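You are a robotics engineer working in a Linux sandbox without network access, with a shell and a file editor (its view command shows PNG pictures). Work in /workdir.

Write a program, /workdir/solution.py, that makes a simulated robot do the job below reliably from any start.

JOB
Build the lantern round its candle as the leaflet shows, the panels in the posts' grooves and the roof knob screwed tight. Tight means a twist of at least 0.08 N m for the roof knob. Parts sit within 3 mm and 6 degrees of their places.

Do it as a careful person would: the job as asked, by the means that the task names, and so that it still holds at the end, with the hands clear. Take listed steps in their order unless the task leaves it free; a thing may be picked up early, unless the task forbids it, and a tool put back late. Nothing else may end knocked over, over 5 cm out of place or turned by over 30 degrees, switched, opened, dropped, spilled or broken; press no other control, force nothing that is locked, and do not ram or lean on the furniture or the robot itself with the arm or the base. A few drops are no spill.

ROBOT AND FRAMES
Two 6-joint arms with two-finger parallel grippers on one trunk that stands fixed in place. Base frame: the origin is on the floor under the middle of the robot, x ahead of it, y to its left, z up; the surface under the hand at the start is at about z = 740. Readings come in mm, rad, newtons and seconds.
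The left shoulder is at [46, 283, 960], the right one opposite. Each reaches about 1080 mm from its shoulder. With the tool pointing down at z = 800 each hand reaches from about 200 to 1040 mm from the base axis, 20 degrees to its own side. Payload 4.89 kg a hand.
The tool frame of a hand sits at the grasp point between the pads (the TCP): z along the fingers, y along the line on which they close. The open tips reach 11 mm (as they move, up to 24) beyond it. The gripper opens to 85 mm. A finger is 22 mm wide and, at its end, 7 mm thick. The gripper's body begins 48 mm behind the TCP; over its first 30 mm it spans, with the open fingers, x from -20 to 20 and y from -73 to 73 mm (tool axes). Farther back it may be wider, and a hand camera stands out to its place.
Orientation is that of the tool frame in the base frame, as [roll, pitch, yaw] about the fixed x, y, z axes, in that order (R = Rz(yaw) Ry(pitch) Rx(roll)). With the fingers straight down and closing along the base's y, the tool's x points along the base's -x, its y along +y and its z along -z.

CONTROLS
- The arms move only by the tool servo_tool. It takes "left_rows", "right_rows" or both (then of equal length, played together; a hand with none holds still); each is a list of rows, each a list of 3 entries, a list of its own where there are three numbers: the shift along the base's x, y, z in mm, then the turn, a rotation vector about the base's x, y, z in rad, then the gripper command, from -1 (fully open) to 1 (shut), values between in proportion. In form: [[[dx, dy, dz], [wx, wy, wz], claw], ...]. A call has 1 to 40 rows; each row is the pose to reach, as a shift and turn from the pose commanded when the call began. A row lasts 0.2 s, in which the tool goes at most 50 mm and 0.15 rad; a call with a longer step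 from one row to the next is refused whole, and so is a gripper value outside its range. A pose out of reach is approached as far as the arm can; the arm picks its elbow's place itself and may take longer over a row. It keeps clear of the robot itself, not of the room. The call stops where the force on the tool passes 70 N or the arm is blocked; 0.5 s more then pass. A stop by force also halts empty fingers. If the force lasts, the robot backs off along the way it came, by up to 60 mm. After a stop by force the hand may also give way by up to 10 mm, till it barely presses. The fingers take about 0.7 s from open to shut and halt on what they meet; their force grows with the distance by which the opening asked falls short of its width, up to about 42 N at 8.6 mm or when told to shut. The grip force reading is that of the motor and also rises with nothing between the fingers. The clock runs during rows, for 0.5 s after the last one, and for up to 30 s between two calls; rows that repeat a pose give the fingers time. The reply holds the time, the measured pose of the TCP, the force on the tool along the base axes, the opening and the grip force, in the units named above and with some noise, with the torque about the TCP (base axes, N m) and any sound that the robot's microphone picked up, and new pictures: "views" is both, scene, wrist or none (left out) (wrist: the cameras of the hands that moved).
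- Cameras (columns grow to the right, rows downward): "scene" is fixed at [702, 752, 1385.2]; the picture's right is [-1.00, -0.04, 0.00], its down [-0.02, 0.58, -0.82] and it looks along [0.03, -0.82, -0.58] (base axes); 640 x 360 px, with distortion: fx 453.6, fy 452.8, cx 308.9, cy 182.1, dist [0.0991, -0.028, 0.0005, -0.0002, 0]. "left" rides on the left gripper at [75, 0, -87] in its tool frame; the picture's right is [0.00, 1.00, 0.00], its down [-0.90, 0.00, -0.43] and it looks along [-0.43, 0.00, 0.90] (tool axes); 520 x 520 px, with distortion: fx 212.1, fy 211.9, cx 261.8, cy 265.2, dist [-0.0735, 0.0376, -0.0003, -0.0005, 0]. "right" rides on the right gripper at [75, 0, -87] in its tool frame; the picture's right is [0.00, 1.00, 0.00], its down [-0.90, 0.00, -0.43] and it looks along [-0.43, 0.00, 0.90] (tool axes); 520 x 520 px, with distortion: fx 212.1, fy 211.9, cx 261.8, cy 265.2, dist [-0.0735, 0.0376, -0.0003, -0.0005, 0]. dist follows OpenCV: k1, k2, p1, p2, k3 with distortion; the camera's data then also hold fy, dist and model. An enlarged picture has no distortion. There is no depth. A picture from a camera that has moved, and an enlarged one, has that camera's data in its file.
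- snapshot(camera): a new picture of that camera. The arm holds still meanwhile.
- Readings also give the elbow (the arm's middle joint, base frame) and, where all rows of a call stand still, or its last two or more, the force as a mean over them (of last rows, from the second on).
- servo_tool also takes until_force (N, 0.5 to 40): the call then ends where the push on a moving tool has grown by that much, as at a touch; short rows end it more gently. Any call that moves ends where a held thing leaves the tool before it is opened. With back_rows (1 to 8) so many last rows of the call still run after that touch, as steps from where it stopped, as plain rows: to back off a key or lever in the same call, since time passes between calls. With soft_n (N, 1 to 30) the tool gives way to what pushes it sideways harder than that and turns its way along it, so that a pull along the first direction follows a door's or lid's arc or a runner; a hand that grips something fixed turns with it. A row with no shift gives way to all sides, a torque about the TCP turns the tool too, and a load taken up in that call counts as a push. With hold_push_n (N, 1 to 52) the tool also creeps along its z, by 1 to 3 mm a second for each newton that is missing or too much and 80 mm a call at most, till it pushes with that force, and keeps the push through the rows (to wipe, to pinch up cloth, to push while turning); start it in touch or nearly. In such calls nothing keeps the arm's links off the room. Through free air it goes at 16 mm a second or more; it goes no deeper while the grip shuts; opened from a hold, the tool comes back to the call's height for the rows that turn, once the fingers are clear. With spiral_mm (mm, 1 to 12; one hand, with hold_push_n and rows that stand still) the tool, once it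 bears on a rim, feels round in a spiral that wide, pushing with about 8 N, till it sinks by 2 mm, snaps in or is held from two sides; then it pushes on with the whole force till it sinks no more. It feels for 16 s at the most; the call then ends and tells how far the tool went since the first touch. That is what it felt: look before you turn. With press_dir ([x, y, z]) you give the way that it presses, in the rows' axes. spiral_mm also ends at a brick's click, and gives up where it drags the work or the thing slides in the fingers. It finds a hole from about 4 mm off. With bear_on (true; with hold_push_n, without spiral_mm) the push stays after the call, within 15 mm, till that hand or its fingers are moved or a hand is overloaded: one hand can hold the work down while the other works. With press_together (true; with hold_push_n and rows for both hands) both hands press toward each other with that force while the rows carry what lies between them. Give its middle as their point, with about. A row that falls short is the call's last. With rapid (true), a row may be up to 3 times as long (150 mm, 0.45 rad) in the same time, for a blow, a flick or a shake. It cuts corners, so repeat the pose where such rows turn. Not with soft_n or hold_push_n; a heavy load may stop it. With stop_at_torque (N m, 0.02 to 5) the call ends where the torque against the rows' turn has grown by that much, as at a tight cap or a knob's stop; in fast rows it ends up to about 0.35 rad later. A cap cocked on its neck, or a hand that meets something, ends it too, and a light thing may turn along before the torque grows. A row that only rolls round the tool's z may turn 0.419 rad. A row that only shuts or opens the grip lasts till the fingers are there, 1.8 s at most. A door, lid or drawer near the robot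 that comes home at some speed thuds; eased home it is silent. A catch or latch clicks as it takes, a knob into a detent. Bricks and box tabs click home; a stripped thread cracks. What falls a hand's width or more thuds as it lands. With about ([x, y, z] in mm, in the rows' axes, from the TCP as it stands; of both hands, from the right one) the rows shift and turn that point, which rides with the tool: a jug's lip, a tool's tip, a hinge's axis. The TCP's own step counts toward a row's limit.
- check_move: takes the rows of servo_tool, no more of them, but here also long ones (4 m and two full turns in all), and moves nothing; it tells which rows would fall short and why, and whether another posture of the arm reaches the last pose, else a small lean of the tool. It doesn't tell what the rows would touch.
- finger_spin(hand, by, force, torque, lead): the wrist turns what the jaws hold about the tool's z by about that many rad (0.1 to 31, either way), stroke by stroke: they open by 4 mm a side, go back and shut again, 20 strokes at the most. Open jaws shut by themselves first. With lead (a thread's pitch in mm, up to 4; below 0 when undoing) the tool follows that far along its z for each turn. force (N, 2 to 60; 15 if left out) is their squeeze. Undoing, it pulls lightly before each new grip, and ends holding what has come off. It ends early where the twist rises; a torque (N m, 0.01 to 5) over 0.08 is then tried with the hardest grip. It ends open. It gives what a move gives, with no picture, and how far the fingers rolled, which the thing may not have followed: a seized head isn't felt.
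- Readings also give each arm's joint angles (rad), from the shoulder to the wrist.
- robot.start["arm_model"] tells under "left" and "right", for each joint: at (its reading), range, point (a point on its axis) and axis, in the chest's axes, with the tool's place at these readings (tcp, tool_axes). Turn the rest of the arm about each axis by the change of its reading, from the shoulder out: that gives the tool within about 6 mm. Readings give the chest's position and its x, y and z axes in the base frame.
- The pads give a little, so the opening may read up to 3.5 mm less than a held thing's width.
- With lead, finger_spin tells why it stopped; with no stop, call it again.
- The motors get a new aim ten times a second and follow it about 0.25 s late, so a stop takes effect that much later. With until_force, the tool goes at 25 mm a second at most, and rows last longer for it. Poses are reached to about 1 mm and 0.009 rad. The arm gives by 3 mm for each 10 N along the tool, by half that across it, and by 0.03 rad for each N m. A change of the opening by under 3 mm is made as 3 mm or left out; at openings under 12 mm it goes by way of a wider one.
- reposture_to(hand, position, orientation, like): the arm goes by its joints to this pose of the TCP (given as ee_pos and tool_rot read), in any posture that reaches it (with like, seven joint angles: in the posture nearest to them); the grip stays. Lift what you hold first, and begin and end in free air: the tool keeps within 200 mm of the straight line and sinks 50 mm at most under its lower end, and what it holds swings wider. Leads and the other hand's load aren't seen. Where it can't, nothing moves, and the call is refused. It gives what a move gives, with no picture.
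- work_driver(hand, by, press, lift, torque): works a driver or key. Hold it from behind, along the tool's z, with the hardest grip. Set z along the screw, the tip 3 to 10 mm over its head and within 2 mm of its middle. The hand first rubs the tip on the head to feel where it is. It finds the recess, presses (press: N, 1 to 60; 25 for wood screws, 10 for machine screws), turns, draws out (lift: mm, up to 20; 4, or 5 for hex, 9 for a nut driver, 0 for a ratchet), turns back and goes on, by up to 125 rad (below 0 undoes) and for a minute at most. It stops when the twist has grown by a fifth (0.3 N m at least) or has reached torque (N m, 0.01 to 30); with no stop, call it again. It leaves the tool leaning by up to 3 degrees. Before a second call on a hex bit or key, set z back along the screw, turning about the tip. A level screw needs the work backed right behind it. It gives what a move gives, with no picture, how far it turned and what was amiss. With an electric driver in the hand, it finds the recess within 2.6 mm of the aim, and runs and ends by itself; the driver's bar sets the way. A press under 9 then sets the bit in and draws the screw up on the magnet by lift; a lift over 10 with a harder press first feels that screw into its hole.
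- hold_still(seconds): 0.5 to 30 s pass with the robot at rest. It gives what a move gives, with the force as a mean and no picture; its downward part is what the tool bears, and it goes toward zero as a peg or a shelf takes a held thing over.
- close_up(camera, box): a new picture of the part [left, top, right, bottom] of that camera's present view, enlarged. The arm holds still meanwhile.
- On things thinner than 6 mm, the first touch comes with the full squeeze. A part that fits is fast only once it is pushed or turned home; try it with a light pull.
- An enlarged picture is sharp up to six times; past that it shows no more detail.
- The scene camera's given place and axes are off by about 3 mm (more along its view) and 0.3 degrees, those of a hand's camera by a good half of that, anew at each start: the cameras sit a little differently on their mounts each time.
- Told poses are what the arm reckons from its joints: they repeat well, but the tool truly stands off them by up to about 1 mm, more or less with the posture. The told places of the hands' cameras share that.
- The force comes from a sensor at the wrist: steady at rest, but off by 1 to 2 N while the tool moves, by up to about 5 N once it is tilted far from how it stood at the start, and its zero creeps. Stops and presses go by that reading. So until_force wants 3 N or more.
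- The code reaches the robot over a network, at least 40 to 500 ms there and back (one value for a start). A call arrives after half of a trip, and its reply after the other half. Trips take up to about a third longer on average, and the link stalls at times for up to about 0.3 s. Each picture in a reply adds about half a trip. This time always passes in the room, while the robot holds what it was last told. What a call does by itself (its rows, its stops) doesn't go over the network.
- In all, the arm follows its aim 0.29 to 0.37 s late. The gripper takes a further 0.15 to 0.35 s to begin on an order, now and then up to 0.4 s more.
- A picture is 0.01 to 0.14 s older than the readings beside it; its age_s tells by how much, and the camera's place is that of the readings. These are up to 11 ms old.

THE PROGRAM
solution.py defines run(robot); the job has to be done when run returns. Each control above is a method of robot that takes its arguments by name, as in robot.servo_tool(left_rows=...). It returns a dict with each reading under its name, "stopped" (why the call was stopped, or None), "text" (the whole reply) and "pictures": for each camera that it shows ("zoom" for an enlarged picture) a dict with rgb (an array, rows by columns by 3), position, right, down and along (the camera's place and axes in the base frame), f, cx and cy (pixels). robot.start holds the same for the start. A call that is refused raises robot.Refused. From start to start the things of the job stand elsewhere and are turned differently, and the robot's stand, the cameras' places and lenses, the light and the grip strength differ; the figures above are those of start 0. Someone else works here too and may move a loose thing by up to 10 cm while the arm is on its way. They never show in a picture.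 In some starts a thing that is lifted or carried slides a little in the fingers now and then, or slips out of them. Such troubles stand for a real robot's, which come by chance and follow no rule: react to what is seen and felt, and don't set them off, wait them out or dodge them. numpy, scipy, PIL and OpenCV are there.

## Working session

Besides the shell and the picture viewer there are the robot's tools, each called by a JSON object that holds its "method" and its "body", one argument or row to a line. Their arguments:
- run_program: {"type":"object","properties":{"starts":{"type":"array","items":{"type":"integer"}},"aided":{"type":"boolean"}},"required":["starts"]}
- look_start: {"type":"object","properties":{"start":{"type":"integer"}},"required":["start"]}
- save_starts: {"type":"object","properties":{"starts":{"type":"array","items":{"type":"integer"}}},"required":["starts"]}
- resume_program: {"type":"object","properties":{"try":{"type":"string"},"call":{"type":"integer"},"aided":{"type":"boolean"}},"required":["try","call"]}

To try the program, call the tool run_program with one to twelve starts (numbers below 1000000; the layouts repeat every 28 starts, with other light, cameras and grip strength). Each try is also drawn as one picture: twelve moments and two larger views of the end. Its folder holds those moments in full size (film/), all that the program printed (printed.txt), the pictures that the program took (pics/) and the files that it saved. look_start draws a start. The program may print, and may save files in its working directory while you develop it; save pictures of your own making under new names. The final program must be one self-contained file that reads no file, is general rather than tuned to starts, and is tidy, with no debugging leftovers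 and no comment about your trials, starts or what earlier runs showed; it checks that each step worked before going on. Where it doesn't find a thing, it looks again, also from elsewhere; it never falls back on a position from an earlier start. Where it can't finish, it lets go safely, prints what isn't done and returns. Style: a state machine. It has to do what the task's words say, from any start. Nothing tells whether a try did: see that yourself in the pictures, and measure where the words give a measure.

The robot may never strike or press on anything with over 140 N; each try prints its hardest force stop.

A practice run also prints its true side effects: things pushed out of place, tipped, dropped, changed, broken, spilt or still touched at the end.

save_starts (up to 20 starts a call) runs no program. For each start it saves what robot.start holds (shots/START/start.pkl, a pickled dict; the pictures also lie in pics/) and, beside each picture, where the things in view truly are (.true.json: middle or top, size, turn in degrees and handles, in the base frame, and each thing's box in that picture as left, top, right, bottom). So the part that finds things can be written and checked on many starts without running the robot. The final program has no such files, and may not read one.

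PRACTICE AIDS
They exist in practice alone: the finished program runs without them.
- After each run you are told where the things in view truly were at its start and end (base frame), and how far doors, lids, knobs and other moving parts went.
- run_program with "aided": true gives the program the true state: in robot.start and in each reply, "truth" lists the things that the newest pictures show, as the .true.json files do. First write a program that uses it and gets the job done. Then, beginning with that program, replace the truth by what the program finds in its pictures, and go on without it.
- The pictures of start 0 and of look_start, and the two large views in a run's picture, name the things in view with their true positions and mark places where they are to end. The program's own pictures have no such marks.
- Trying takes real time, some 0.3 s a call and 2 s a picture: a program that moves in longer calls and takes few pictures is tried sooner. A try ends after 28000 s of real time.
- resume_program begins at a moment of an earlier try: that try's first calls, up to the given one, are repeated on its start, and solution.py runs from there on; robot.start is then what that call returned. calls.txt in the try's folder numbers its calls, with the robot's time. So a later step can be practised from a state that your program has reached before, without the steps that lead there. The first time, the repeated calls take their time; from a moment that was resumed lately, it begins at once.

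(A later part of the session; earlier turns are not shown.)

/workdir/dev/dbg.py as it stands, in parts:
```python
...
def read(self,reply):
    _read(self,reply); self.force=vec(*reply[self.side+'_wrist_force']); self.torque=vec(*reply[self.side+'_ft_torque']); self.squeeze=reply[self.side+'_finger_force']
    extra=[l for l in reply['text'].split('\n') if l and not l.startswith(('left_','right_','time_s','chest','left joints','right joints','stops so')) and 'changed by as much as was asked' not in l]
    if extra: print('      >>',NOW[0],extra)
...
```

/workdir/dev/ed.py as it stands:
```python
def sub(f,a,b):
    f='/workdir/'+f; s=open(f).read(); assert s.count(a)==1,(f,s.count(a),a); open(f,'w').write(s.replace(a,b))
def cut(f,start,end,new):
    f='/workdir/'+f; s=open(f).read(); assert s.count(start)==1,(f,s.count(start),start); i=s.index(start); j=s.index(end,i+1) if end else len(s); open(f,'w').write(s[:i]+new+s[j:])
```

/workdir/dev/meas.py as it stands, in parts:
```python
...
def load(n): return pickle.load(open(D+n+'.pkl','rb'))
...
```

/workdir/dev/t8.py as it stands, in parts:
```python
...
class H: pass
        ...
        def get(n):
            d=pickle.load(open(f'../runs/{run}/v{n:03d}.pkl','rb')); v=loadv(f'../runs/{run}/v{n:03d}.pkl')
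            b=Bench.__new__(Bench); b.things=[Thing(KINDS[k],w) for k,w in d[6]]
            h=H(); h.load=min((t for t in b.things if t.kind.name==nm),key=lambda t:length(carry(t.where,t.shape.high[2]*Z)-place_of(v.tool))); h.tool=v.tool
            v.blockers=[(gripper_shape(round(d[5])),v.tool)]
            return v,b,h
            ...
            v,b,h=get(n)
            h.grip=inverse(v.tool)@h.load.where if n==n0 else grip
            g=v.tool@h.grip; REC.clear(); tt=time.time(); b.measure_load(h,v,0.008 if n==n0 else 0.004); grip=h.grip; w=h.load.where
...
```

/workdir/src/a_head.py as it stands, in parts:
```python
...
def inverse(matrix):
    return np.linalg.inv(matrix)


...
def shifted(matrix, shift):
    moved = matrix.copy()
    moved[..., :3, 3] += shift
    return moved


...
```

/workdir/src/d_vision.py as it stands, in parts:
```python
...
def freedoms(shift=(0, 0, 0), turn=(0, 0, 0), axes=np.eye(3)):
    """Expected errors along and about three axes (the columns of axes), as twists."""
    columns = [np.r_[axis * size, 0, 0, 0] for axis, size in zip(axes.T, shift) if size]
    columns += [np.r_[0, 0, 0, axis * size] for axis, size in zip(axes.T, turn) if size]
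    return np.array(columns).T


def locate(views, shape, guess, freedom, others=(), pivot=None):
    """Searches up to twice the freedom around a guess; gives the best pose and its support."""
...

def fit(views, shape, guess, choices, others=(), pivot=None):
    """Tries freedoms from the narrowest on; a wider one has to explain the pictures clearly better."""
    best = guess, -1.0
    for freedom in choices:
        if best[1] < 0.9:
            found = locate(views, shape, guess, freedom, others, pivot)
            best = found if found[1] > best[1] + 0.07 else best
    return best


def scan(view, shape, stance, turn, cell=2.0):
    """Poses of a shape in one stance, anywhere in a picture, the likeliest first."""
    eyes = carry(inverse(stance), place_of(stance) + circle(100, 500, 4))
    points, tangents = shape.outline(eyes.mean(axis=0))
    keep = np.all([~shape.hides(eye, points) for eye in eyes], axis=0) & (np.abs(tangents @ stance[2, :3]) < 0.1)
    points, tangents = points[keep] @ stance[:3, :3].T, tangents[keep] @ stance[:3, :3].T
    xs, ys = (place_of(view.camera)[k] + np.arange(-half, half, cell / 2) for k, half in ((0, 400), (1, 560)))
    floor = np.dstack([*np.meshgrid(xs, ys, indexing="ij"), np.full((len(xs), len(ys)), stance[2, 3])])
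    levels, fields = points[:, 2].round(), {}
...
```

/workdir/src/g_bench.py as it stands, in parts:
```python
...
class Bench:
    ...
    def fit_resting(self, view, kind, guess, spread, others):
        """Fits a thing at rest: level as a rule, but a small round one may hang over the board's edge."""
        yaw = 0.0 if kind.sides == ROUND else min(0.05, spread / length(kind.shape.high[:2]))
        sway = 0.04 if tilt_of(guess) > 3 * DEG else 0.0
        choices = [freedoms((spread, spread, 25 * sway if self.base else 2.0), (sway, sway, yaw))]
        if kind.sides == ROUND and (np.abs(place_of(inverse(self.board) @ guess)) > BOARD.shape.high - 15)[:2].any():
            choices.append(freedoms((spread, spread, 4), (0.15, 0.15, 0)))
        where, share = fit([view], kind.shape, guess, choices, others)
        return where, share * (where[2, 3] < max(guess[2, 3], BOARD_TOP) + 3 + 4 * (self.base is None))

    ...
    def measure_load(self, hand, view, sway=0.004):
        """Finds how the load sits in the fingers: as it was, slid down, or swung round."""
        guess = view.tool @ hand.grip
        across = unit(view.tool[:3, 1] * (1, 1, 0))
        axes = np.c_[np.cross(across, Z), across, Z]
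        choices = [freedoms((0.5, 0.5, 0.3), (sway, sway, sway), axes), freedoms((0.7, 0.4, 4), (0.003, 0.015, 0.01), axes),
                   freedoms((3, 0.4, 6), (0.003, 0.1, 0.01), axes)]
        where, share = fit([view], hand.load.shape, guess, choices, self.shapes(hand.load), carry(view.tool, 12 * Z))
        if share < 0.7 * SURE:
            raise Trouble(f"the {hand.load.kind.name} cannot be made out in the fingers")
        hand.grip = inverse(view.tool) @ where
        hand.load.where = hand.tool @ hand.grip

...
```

View /workdir/pics/m1.png

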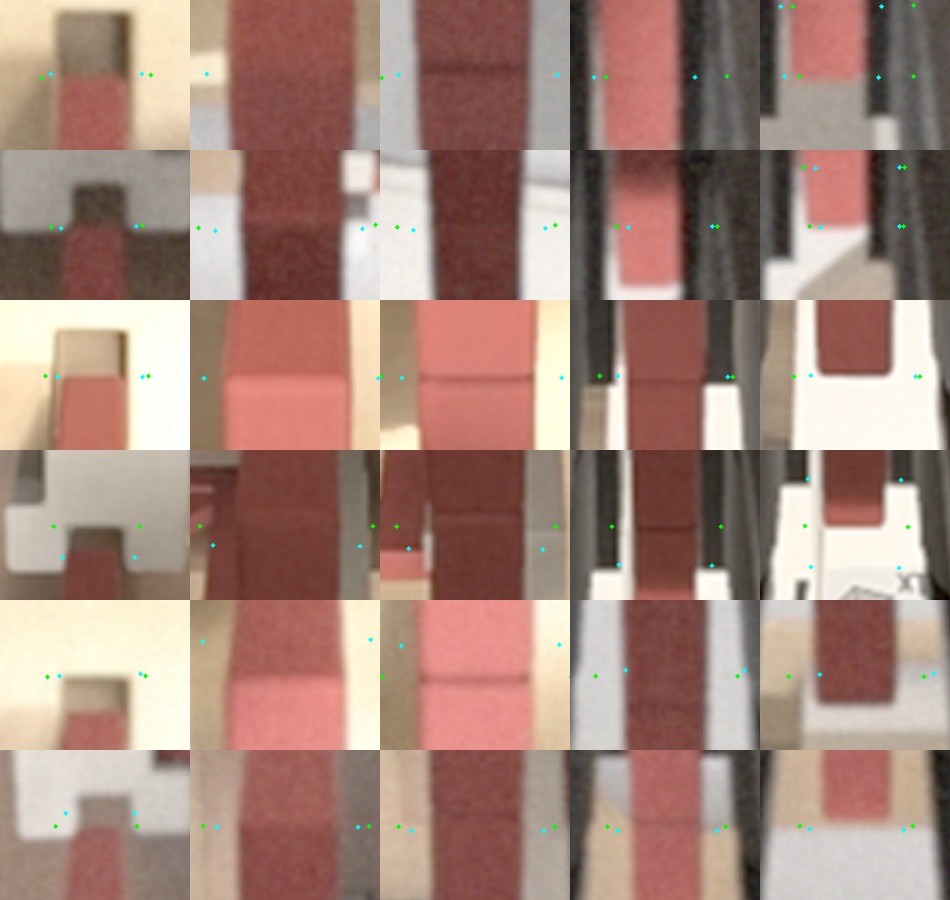

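```bash
cd /workdir/dev; python3 - <<'E'
from ed import *
cut('src/d_vision.py','def fit(views','def scan(','''def fit(views, shape, guess, choices, others=(), pivot=None):
    """Tries freedoms from the narrowest on; each has a handicap by which its support has to be better."""
    best, bar = (guess, 0.0), -1.0
    for handicap, freedom in choices:
        if bar + handicap < 1:
            where, share = locate(views, shape, guess, freedom, others, pivot)
            if share - handicap > bar:
                best, bar = (where, share), share - handicap
    return best


''')
sub('src/g_bench.py','choices = [freedoms((spread, spread, 25 * sway if self.base else 2.0), (sway, sway, yaw))]','choices = [(0.0, freedoms((spread, spread, 25 * sway if self.base else 2.0), (sway, sway, yaw)))]')
sub('src/g_bench.py','choices.append(freedoms((spread, spread, 4), (0.15, 0.15, 0)))','choices.append((0.07, freedoms((spread, spread, 4), (0.15, 0.15, 0))))')
cut('src/g_bench.py','        choices = [freedoms((0.5, 0.5, 0.3)','        where, share = fit([view], hand.load','''        choices = [(0.0, freedoms((0.5, 0.5, 0.3), (sway, sway, sway), axes)),
                   (0.035, freedoms((0.7, 0.4, 4), (0.003, 0.015, 0.01), axes)),
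                   (0.16, freedoms((3, 0.4, 6), (0.003, 0.1, 0.01), axes))]
''')
s=open('t8.py').read()
s=s.replace("h.grip=inverse(v.tool)@h.load.where if n==n0 else grip","h.grip=inverse(v.tool)@(shifted(get(n-1)[2].load.where,28*Z) if nm=='panel' else h.load.where) if n==n0 else grip")
open('t8.py','w').write(s)
E
python3 t8.py 017_start31 017_start36 | grep -E "panel|knob|candle|roof"; python3 t8.py 017_start0 016_start33 016_start29 016_start30 016_start32 2>&1| grep -E "panel|knob|candle|roof"
```

```text
candle v53 0.97 d[-0.1 -0.1  0.1] r0.2 err[ 0.1 -0.2  0.7] | v54 0.92/0.91 d[ 0.  0. -0.] r0.0 err[-0.4  0.1 -0.1]
panel  v93 0.91/0.90 d[-0.2 -0.   0.1] r0.4 err[-0.8  0.7  0.6] | v94 0.83/0.84/0.84 d[-0.2 -0.   0.1] r0.3 err[-0.7  0.   0.4]
panel  v102 0.92/0.92 d[ 0.2  0.  -0.2] r0.5 err[-0.6  0.7  0.3] | v103 0.81/0.94 d[-2.  -0.1 -2.6] r0.8 err[-3.   0.2  1.6]
panel  v111 0.45/0.45/0.45 d[ 0.5 -0.6  0.3] r1.6 err[1.3 0.1 0.8] | v112 0.37/0.42/0.45 d[ 1.5  0.2 -5.5] r0.8 err[ 2.1  3.5 -4.5]
panel  v120 0.97 d[ 0.4 -0.   0.1] r0.4 err[-0.2  0.6 -0.4] | v121 0.87/0.94 d[-0.2  0.  -2.7] r0.6 err[-1.6  0.1 -0.4]
roof   v140 0.79/0.79/0.79 d[-0.1 -0.1  0.1] r0.9 err[ 0.7  0.4 -0.2] | v141 0.81/0.81/0.80 d[ 0.1 -0.1 -0.1] r0.3 err[0.1 0.6 0.2]
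knob   v168 0.89/0.90 d[ 0.1 -0.  -0.2] r0.1 err[1.3 0.2 0. ] | v169 0.85/0.83 d[ 0.1  0.  -0.2] r0.0 err[ 1.2  1.4 -0.2]
candle v50 0.49/0.68/0.95 d[ -0.9  -0.3 -13.2] r1.1 err[-0.1  0.4  0.3] | v52 0.63/0.96 d[ 0.2  0.  -3.9] r0.1 err[0.  1.2 0.8]
panel  v96 0.86/0.88 d[-0.4  0.4 -0.2] r0.8 err[-0.9  1.2  0.3] | v97 0.88/0.84 d[-0.2 -0.4 -0.1] r0.2 err[-0.5  1.4  0.2]
panel  v105 0.86/0.85 d[-0.2 -0.3  0. ] r0.7 err[-0.6  1.3  0.5] | v106 0.86/0.89 d[-0.1  0.  -0.1] r0.3 err[-0.3  2.4 -0.3]
panel  v114 0.97 d[ 0.1 -0.8 -0.1] r0.6 err[-0.3  0.4  0.4] | v115 0.96/0.97 d[ 0.9 -0.  -0.7] r0.6 err[-0.6  1.3 -0.3]
panel  v126 0.76/0.94 d[0.2 1.7 1.9] r1.3 err[-0.3 -0.9  2.4] | v127 0.79/0.97 d[-0.3 -1.9 -4.3] r0.7 err[-0.6  0.8 -0.2]
roof   v146 0.83/0.82/0.82 d[-0.6  0.   0.2] r0.3 err[0.  0.4 0.5] | v147 0.79/0.80/0.80 d[ 0.7 -0.1 -0.2] r0.5 err[ 0.9  0.4 -0. ]
knob   v162 0.92/0.93 d[-0.1 -0.2 -0.2] r0.0 err[ 1.4  0.1 -0.2] | v163 0.83/0.82/0.83 d[ 0.   0.1 -0.2] r0.0 err[ 0.8  1.5 -0.4]
candle v55 0.93/0.94 d[-0.1  0.1  0. ] r0.2 err[ 0.1 -1.2  0.6] | v56 0.91/0.91 d[-0.2  0.  -0. ] r0.4 err[-0.4 -0.3  0.4]
candle v52 0.92/0.93 d[-0.1 -0.   0.3] r0.3 err[ 718.6 -318.5  802. ] | v53 0.83/0.88 d[ 0.1  0.2 -0. ] r0.3 err[776.6  36.1 842.3]
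panel  v114 0.94/0.94 d[ 0.3 -0.1  0. ] r0.2 err[919.4 401.1 838.5] | v115 0.82/0.88 d[-0.1 -0.1 -3.1] r0.1 err[833.4  36.3 969.9]
candle v48 0.88/0.88 d[-0.3 -0.   0.1] r0.2 err[ 922.6 -325.3  801.4] | v49 0.88/0.89 d[-0.2  0.   0. ] r0.4 err[775.7 -64.4 842.5]
candle v46 0.89/0.91 d[-0.2 -0.  -0. ] r0.2 err[ 913.2 -357.7  801.4] | v47 0.94/0.95 d[-0.1 -0.  -0. ] r0.4 err[774.7 -63.9 842.5]
candle v49 0.91/0.93 d[-0.1  0.1  0.2] r0.3 err[ 901.8 -312.5  801.6] | v50 0.92/0.94 d[-0.3  0.   0.1] r0.5 err[773.9 -64.1 842.5]
```

```bash
cd /workdir/runs; sed -n '/\] tighten/,$p' 017_start31/log.txt | grep -v -E "^(left_|chest|right_(joint|elbow)|right joints|left joints)" | cut -c1-260 | head -70; sed -n '526,545p' 017_start31/log.txt | grep -E "dome|TRUE|^\[" | cut -c1-170; grep -h -B6 -A3 "left the fingers" 01[4-7]_start0/log.txt | cut -c1-200
```

```text
[479 t888 r1060] tighten
      >> 956.2 ['fingers rolled: 18.675', 'strokes: 7']
time_s: 956.2
right_ee_pos: [824.4, -16.0, 1010.4]
right_tool_rot: [3.14, 0.007, 0.867]
right_wrist_force: [0.4, 0.3, -0.5]
right_mean force: [0.56, 0.41, -0.45]
right_ft_torque: [-0.08, 0.09, 0.02]
right_grip_width: 40.3
right_finger_force: 0.1
fingers rolled: 18.675
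strokes: 7
      >> 1023.8 ['fingers rolled: 15.708', 'strokes: 6']
time_s: 1023.8
right_ee_pos: [825.9, -15.0, 1009.1]
right_tool_rot: [3.135, 0.01, 0.874]
right_wrist_force: [0.4, -0.4, 0.3]
right_mean force: [0.34, -0.49, 0.36]
right_ft_torque: [0.02, 0.09, 0.02]
right_grip_width: 39.1
right_finger_force: 0.1
fingers rolled: 15.708
strokes: 6
        TRUE panel [883.0, -16.0, 836.0] yaw 90.0 tilt 0 | off [-0.  -0.6 -3.5] 0.3 mine tilt 0.0
        TRUE knob [825.0, -16.0, 995.0] yaw 121.0 tilt 0 | off [ 0.6 -0.8 -5. ] 0.0 mine tilt 0.2
      >> 1062.9 ['fingers rolled: 5.358', 'strokes: 4', 'stopped: the twist at the wrist rose to the torque asked for']
time_s: 1062.9
right_ee_pos: [825.3, -15.7, 1008.3]
right_tool_rot: [-3.136, 0.007, 2.319]
right_wrist_force: [1.2, -0.1, -0.3]
right_mean force: [1.06, -0.12, -0.25]
right_ft_torque: [-0.03, 0.19, 0.01]
right_grip_width: 39.9
right_finger_force: 0.1
fingers rolled: 5.358
strokes: 4
stopped: the twist at the wrist rose to the torque asked for
        TRUE post [767.0, 43.0, 831.0] yaw -89.0 tilt 0 | off [ 0.1 -0.3  0. ] 1.7 mine tilt 0.0
        TRUE post [767.0, -73.0, 831.0] yaw 1.0 tilt 0 | off [ 0.2 -0.5  0. ] 2.1 mine tilt 0.0
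        TRUE knob [825.0, -15.0, 994.0] yaw 149.0 tilt 0 | off [ 0.6  0.2 -6. ] 0.0 mine tilt 0.2
[485 t1063 r1361] release
    v174 knob 0.90 n2 d[ 0.95 -0.15 -0.  ] r[0. 0. 0.] at [825.68 -15.35 981.  ] y-0.2 t[0. 0.]
[488 t1067 r1365] choose
[488 t1067 r1365] finish
      >> 1069.0 ['right hand out of reach, approached as far as the arm can: row 1 (row 1: joint 3 at its end (1 is at the shoulder); short by 7.0 mm and 0.0 rad)']
END 491 calls 174 pics t1074 r1371 built 15
        TRUE dome [884.0, -257.0, 756.0] yaw 72.0 tilt 0 | off [  9.9 -37.6   0. ] 0.0 mine tilt 0.2
    v150 dome 0.20 n2 d[ 1.65 -0.21  0.  ] r[0. 0. 0.] at [ 875.82 -219.64  749.  ] y-0.1 t[-0.2  0.1]
    v149 dome 0.99 n2 d[ 0.15 -0.88  0.  ] r[0. 0. 0.] at [ 883.63 -256.98  749.  ] y0.0 t[0. 0.]
    v149 dome 0.74 n2 d[-2.86 -3.9   0.  ] r[0. 0. 0.] at [866.62 -40.01 749.  ] y0.0 t[0. 0.]
    v149 dome 0.00 n2 d[0. 0. 0.] r[0. 0. 0.] at [951.48  15.89 749.  ] y0.0 t[0. 0.]
    v149 dome 0.73 n2 d[-2.5   5.39  0.  ] r[0. 0. 0.] at [798.98 -30.72 749.  ] y0.0 t[0. 0.]
    v149 dome 1.00 n2 d[-0.2  -0.49  0.  ] r[0. 0. 0.] at [857.28 -26.59 749.  ] y0.0 t[0. 0.]
    v151 dome 1.00 n2 d[0.2 0.3 0. ] r[0. 0. 0.] at [ 883.82 -256.68  749.  ] y0.0 t[0. 0.]
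        TRUE panel [825.0, -73.0, 836.0] yaw 0.0 tilt 0 | off [ 1.6  0.3 -3.5] -0.3 mine tilt 0.0
[429 t795 r948] choose
==================== dome right [ 882.4 -256.7  773. ] yaw -0 lean 10 -> [822.1 -15.7 991. ] yaw -0 lean 10
    v086 candle 0.84 n2 d[-0.21 -0.14 -0.  ] r[0. 0. 0.] at [ 884.01 -464.02  749.  ] y0.0 t[-0.  0.]
[129 t213 r270] pick
    v087 candle 0.90 n2 d[ 0.05 -0.08 -0.  ] r[0. 0. 0.] at [ 884.06 -464.1   749.  ] y0.0 t[-0.  0.]
    v088 candle 0.93 n6 d[ 0.43 -0.03  0.65] r[-0.2 -0.7 -0.1] at [ 885.06 -464.56  763.49] y-0.1 t[-0.8  0.4]
[137 t226 r287] bring
      >> 228.2 ['stopped in row 5 (right hand): the held thing left the tool; the commanded pose is now the measured one']
Trouble: the candle has left the fingers
[138 t228 r290] recover
END 138 calls 88 pics t228 r290 built 2
```

```bash
cd /workdir/runs; for r in 017_start31 017_start36; do grep -E "^====|feel|\] (lower|enter)" $r/log.txt | awk '/^====/{printf "\n%s: ",$2} /lower/{printf "| "} /feel/{s=$0; sub(/.*rel \[/,"",s); sub(/\].*/,"",s); split(s,a," "); f=$0; sub(/.*F\[/,"",f); sub(/\].*/,"",f); split(f,b," "); printf "%s%s(%s) ",($3=="STOP"?"S":"f"),a[3],b[3]}'; done; echo; cat 017_start36/printed.txt | tail -5; ls 017_start36 | grep -v "^v"; head -c 1500 017_start36/*.json 2>/dev/null | head -30
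```

```text
dish: f0.1(0.9) | S0.1(0.9) 
candle: f4.09(-1.1) | S0.89(1.5) 
post: f11.8(0.5) | f5.6(0.8) S0.01(1.3) 
post: f11.59(0.4) | f5.69(0.5) S-0.21(2.) 
post: f11.24(0.1) | f6.74(0.1) S-0.46(1.1) 
post: f11.64(-0.1) | f5.94(-0.1) S-0.56(0.9) 
panel: f116.59(0.3) f108.58(0.) | f6.41(0.4) S-2.69(1.5) 
panel: f117.13(-0.1) f108.38(0.3) | f6.11(-0.5) S0.51(0.8) 
panel: f116.38(-0.5) f108.67(-0.2) | f6.02(-0.4) S-2.67(0.4) 
panel: f117.06(0.1) f108.7(-0.1) | f6.71(-0.1) S-0.89(0.6) 
top: f0.62(0.6) | S0.63(1.7) 
roof: f1.73(-1.9) | S-0.18(-2.1) 
dome: 
dome: f17.28(-0.1) | f6.48(-0.2) S0.28(0.9) 
knob: S0.05(0.9) | S0.05(0.9) 
dish: f0.72(3.8) | S0.72(2.2) 
candle: f4.31(0.) | S0.91(1.9) 
post: f11.42(0.5) | f6.22(0.3) S0.14(1.3) 
post: f11.92(0.9) | f6.02(1.) S0.03(1.4) 
post: f11.69(-0.4) | f5.89(-0.3) S-0.21(0.7) 
post: f11.55(-0.1) | f5.95(-0.3) S-0.05(0.6) 
panel: f117.14(1.8) f108.43(1.6) | f5.36(2.3) S-3.04(3.) 
panel: f116.67(0.) f109.04(-0.3) | f5.1(-0.2) S-3.11(0.8) 
panel: f116.65(-0.2) f108.8(-0.4) | f5.91(-0.4) S-2.99(0.6) 
panel: 
panel: f116.85(0.) f108.85(-0.5) | f6.13(0.) S0.04(1.5) 
top: S0.72(0.5) | S0.71(0.8) 
roof: f1.48(0.2) | S0.08(0.8) 
dome: f17.52(1.6) | f6.42(2.1) S0.73(2.9) 
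knob: S0.01(2.1) | S0.01(2.1) 
END 474 calls 168 pics t1038 r1333 built 15
calls.txt
film
film.png
log.txt
pics
printed.txt
snaps.pkl
solution.py
```

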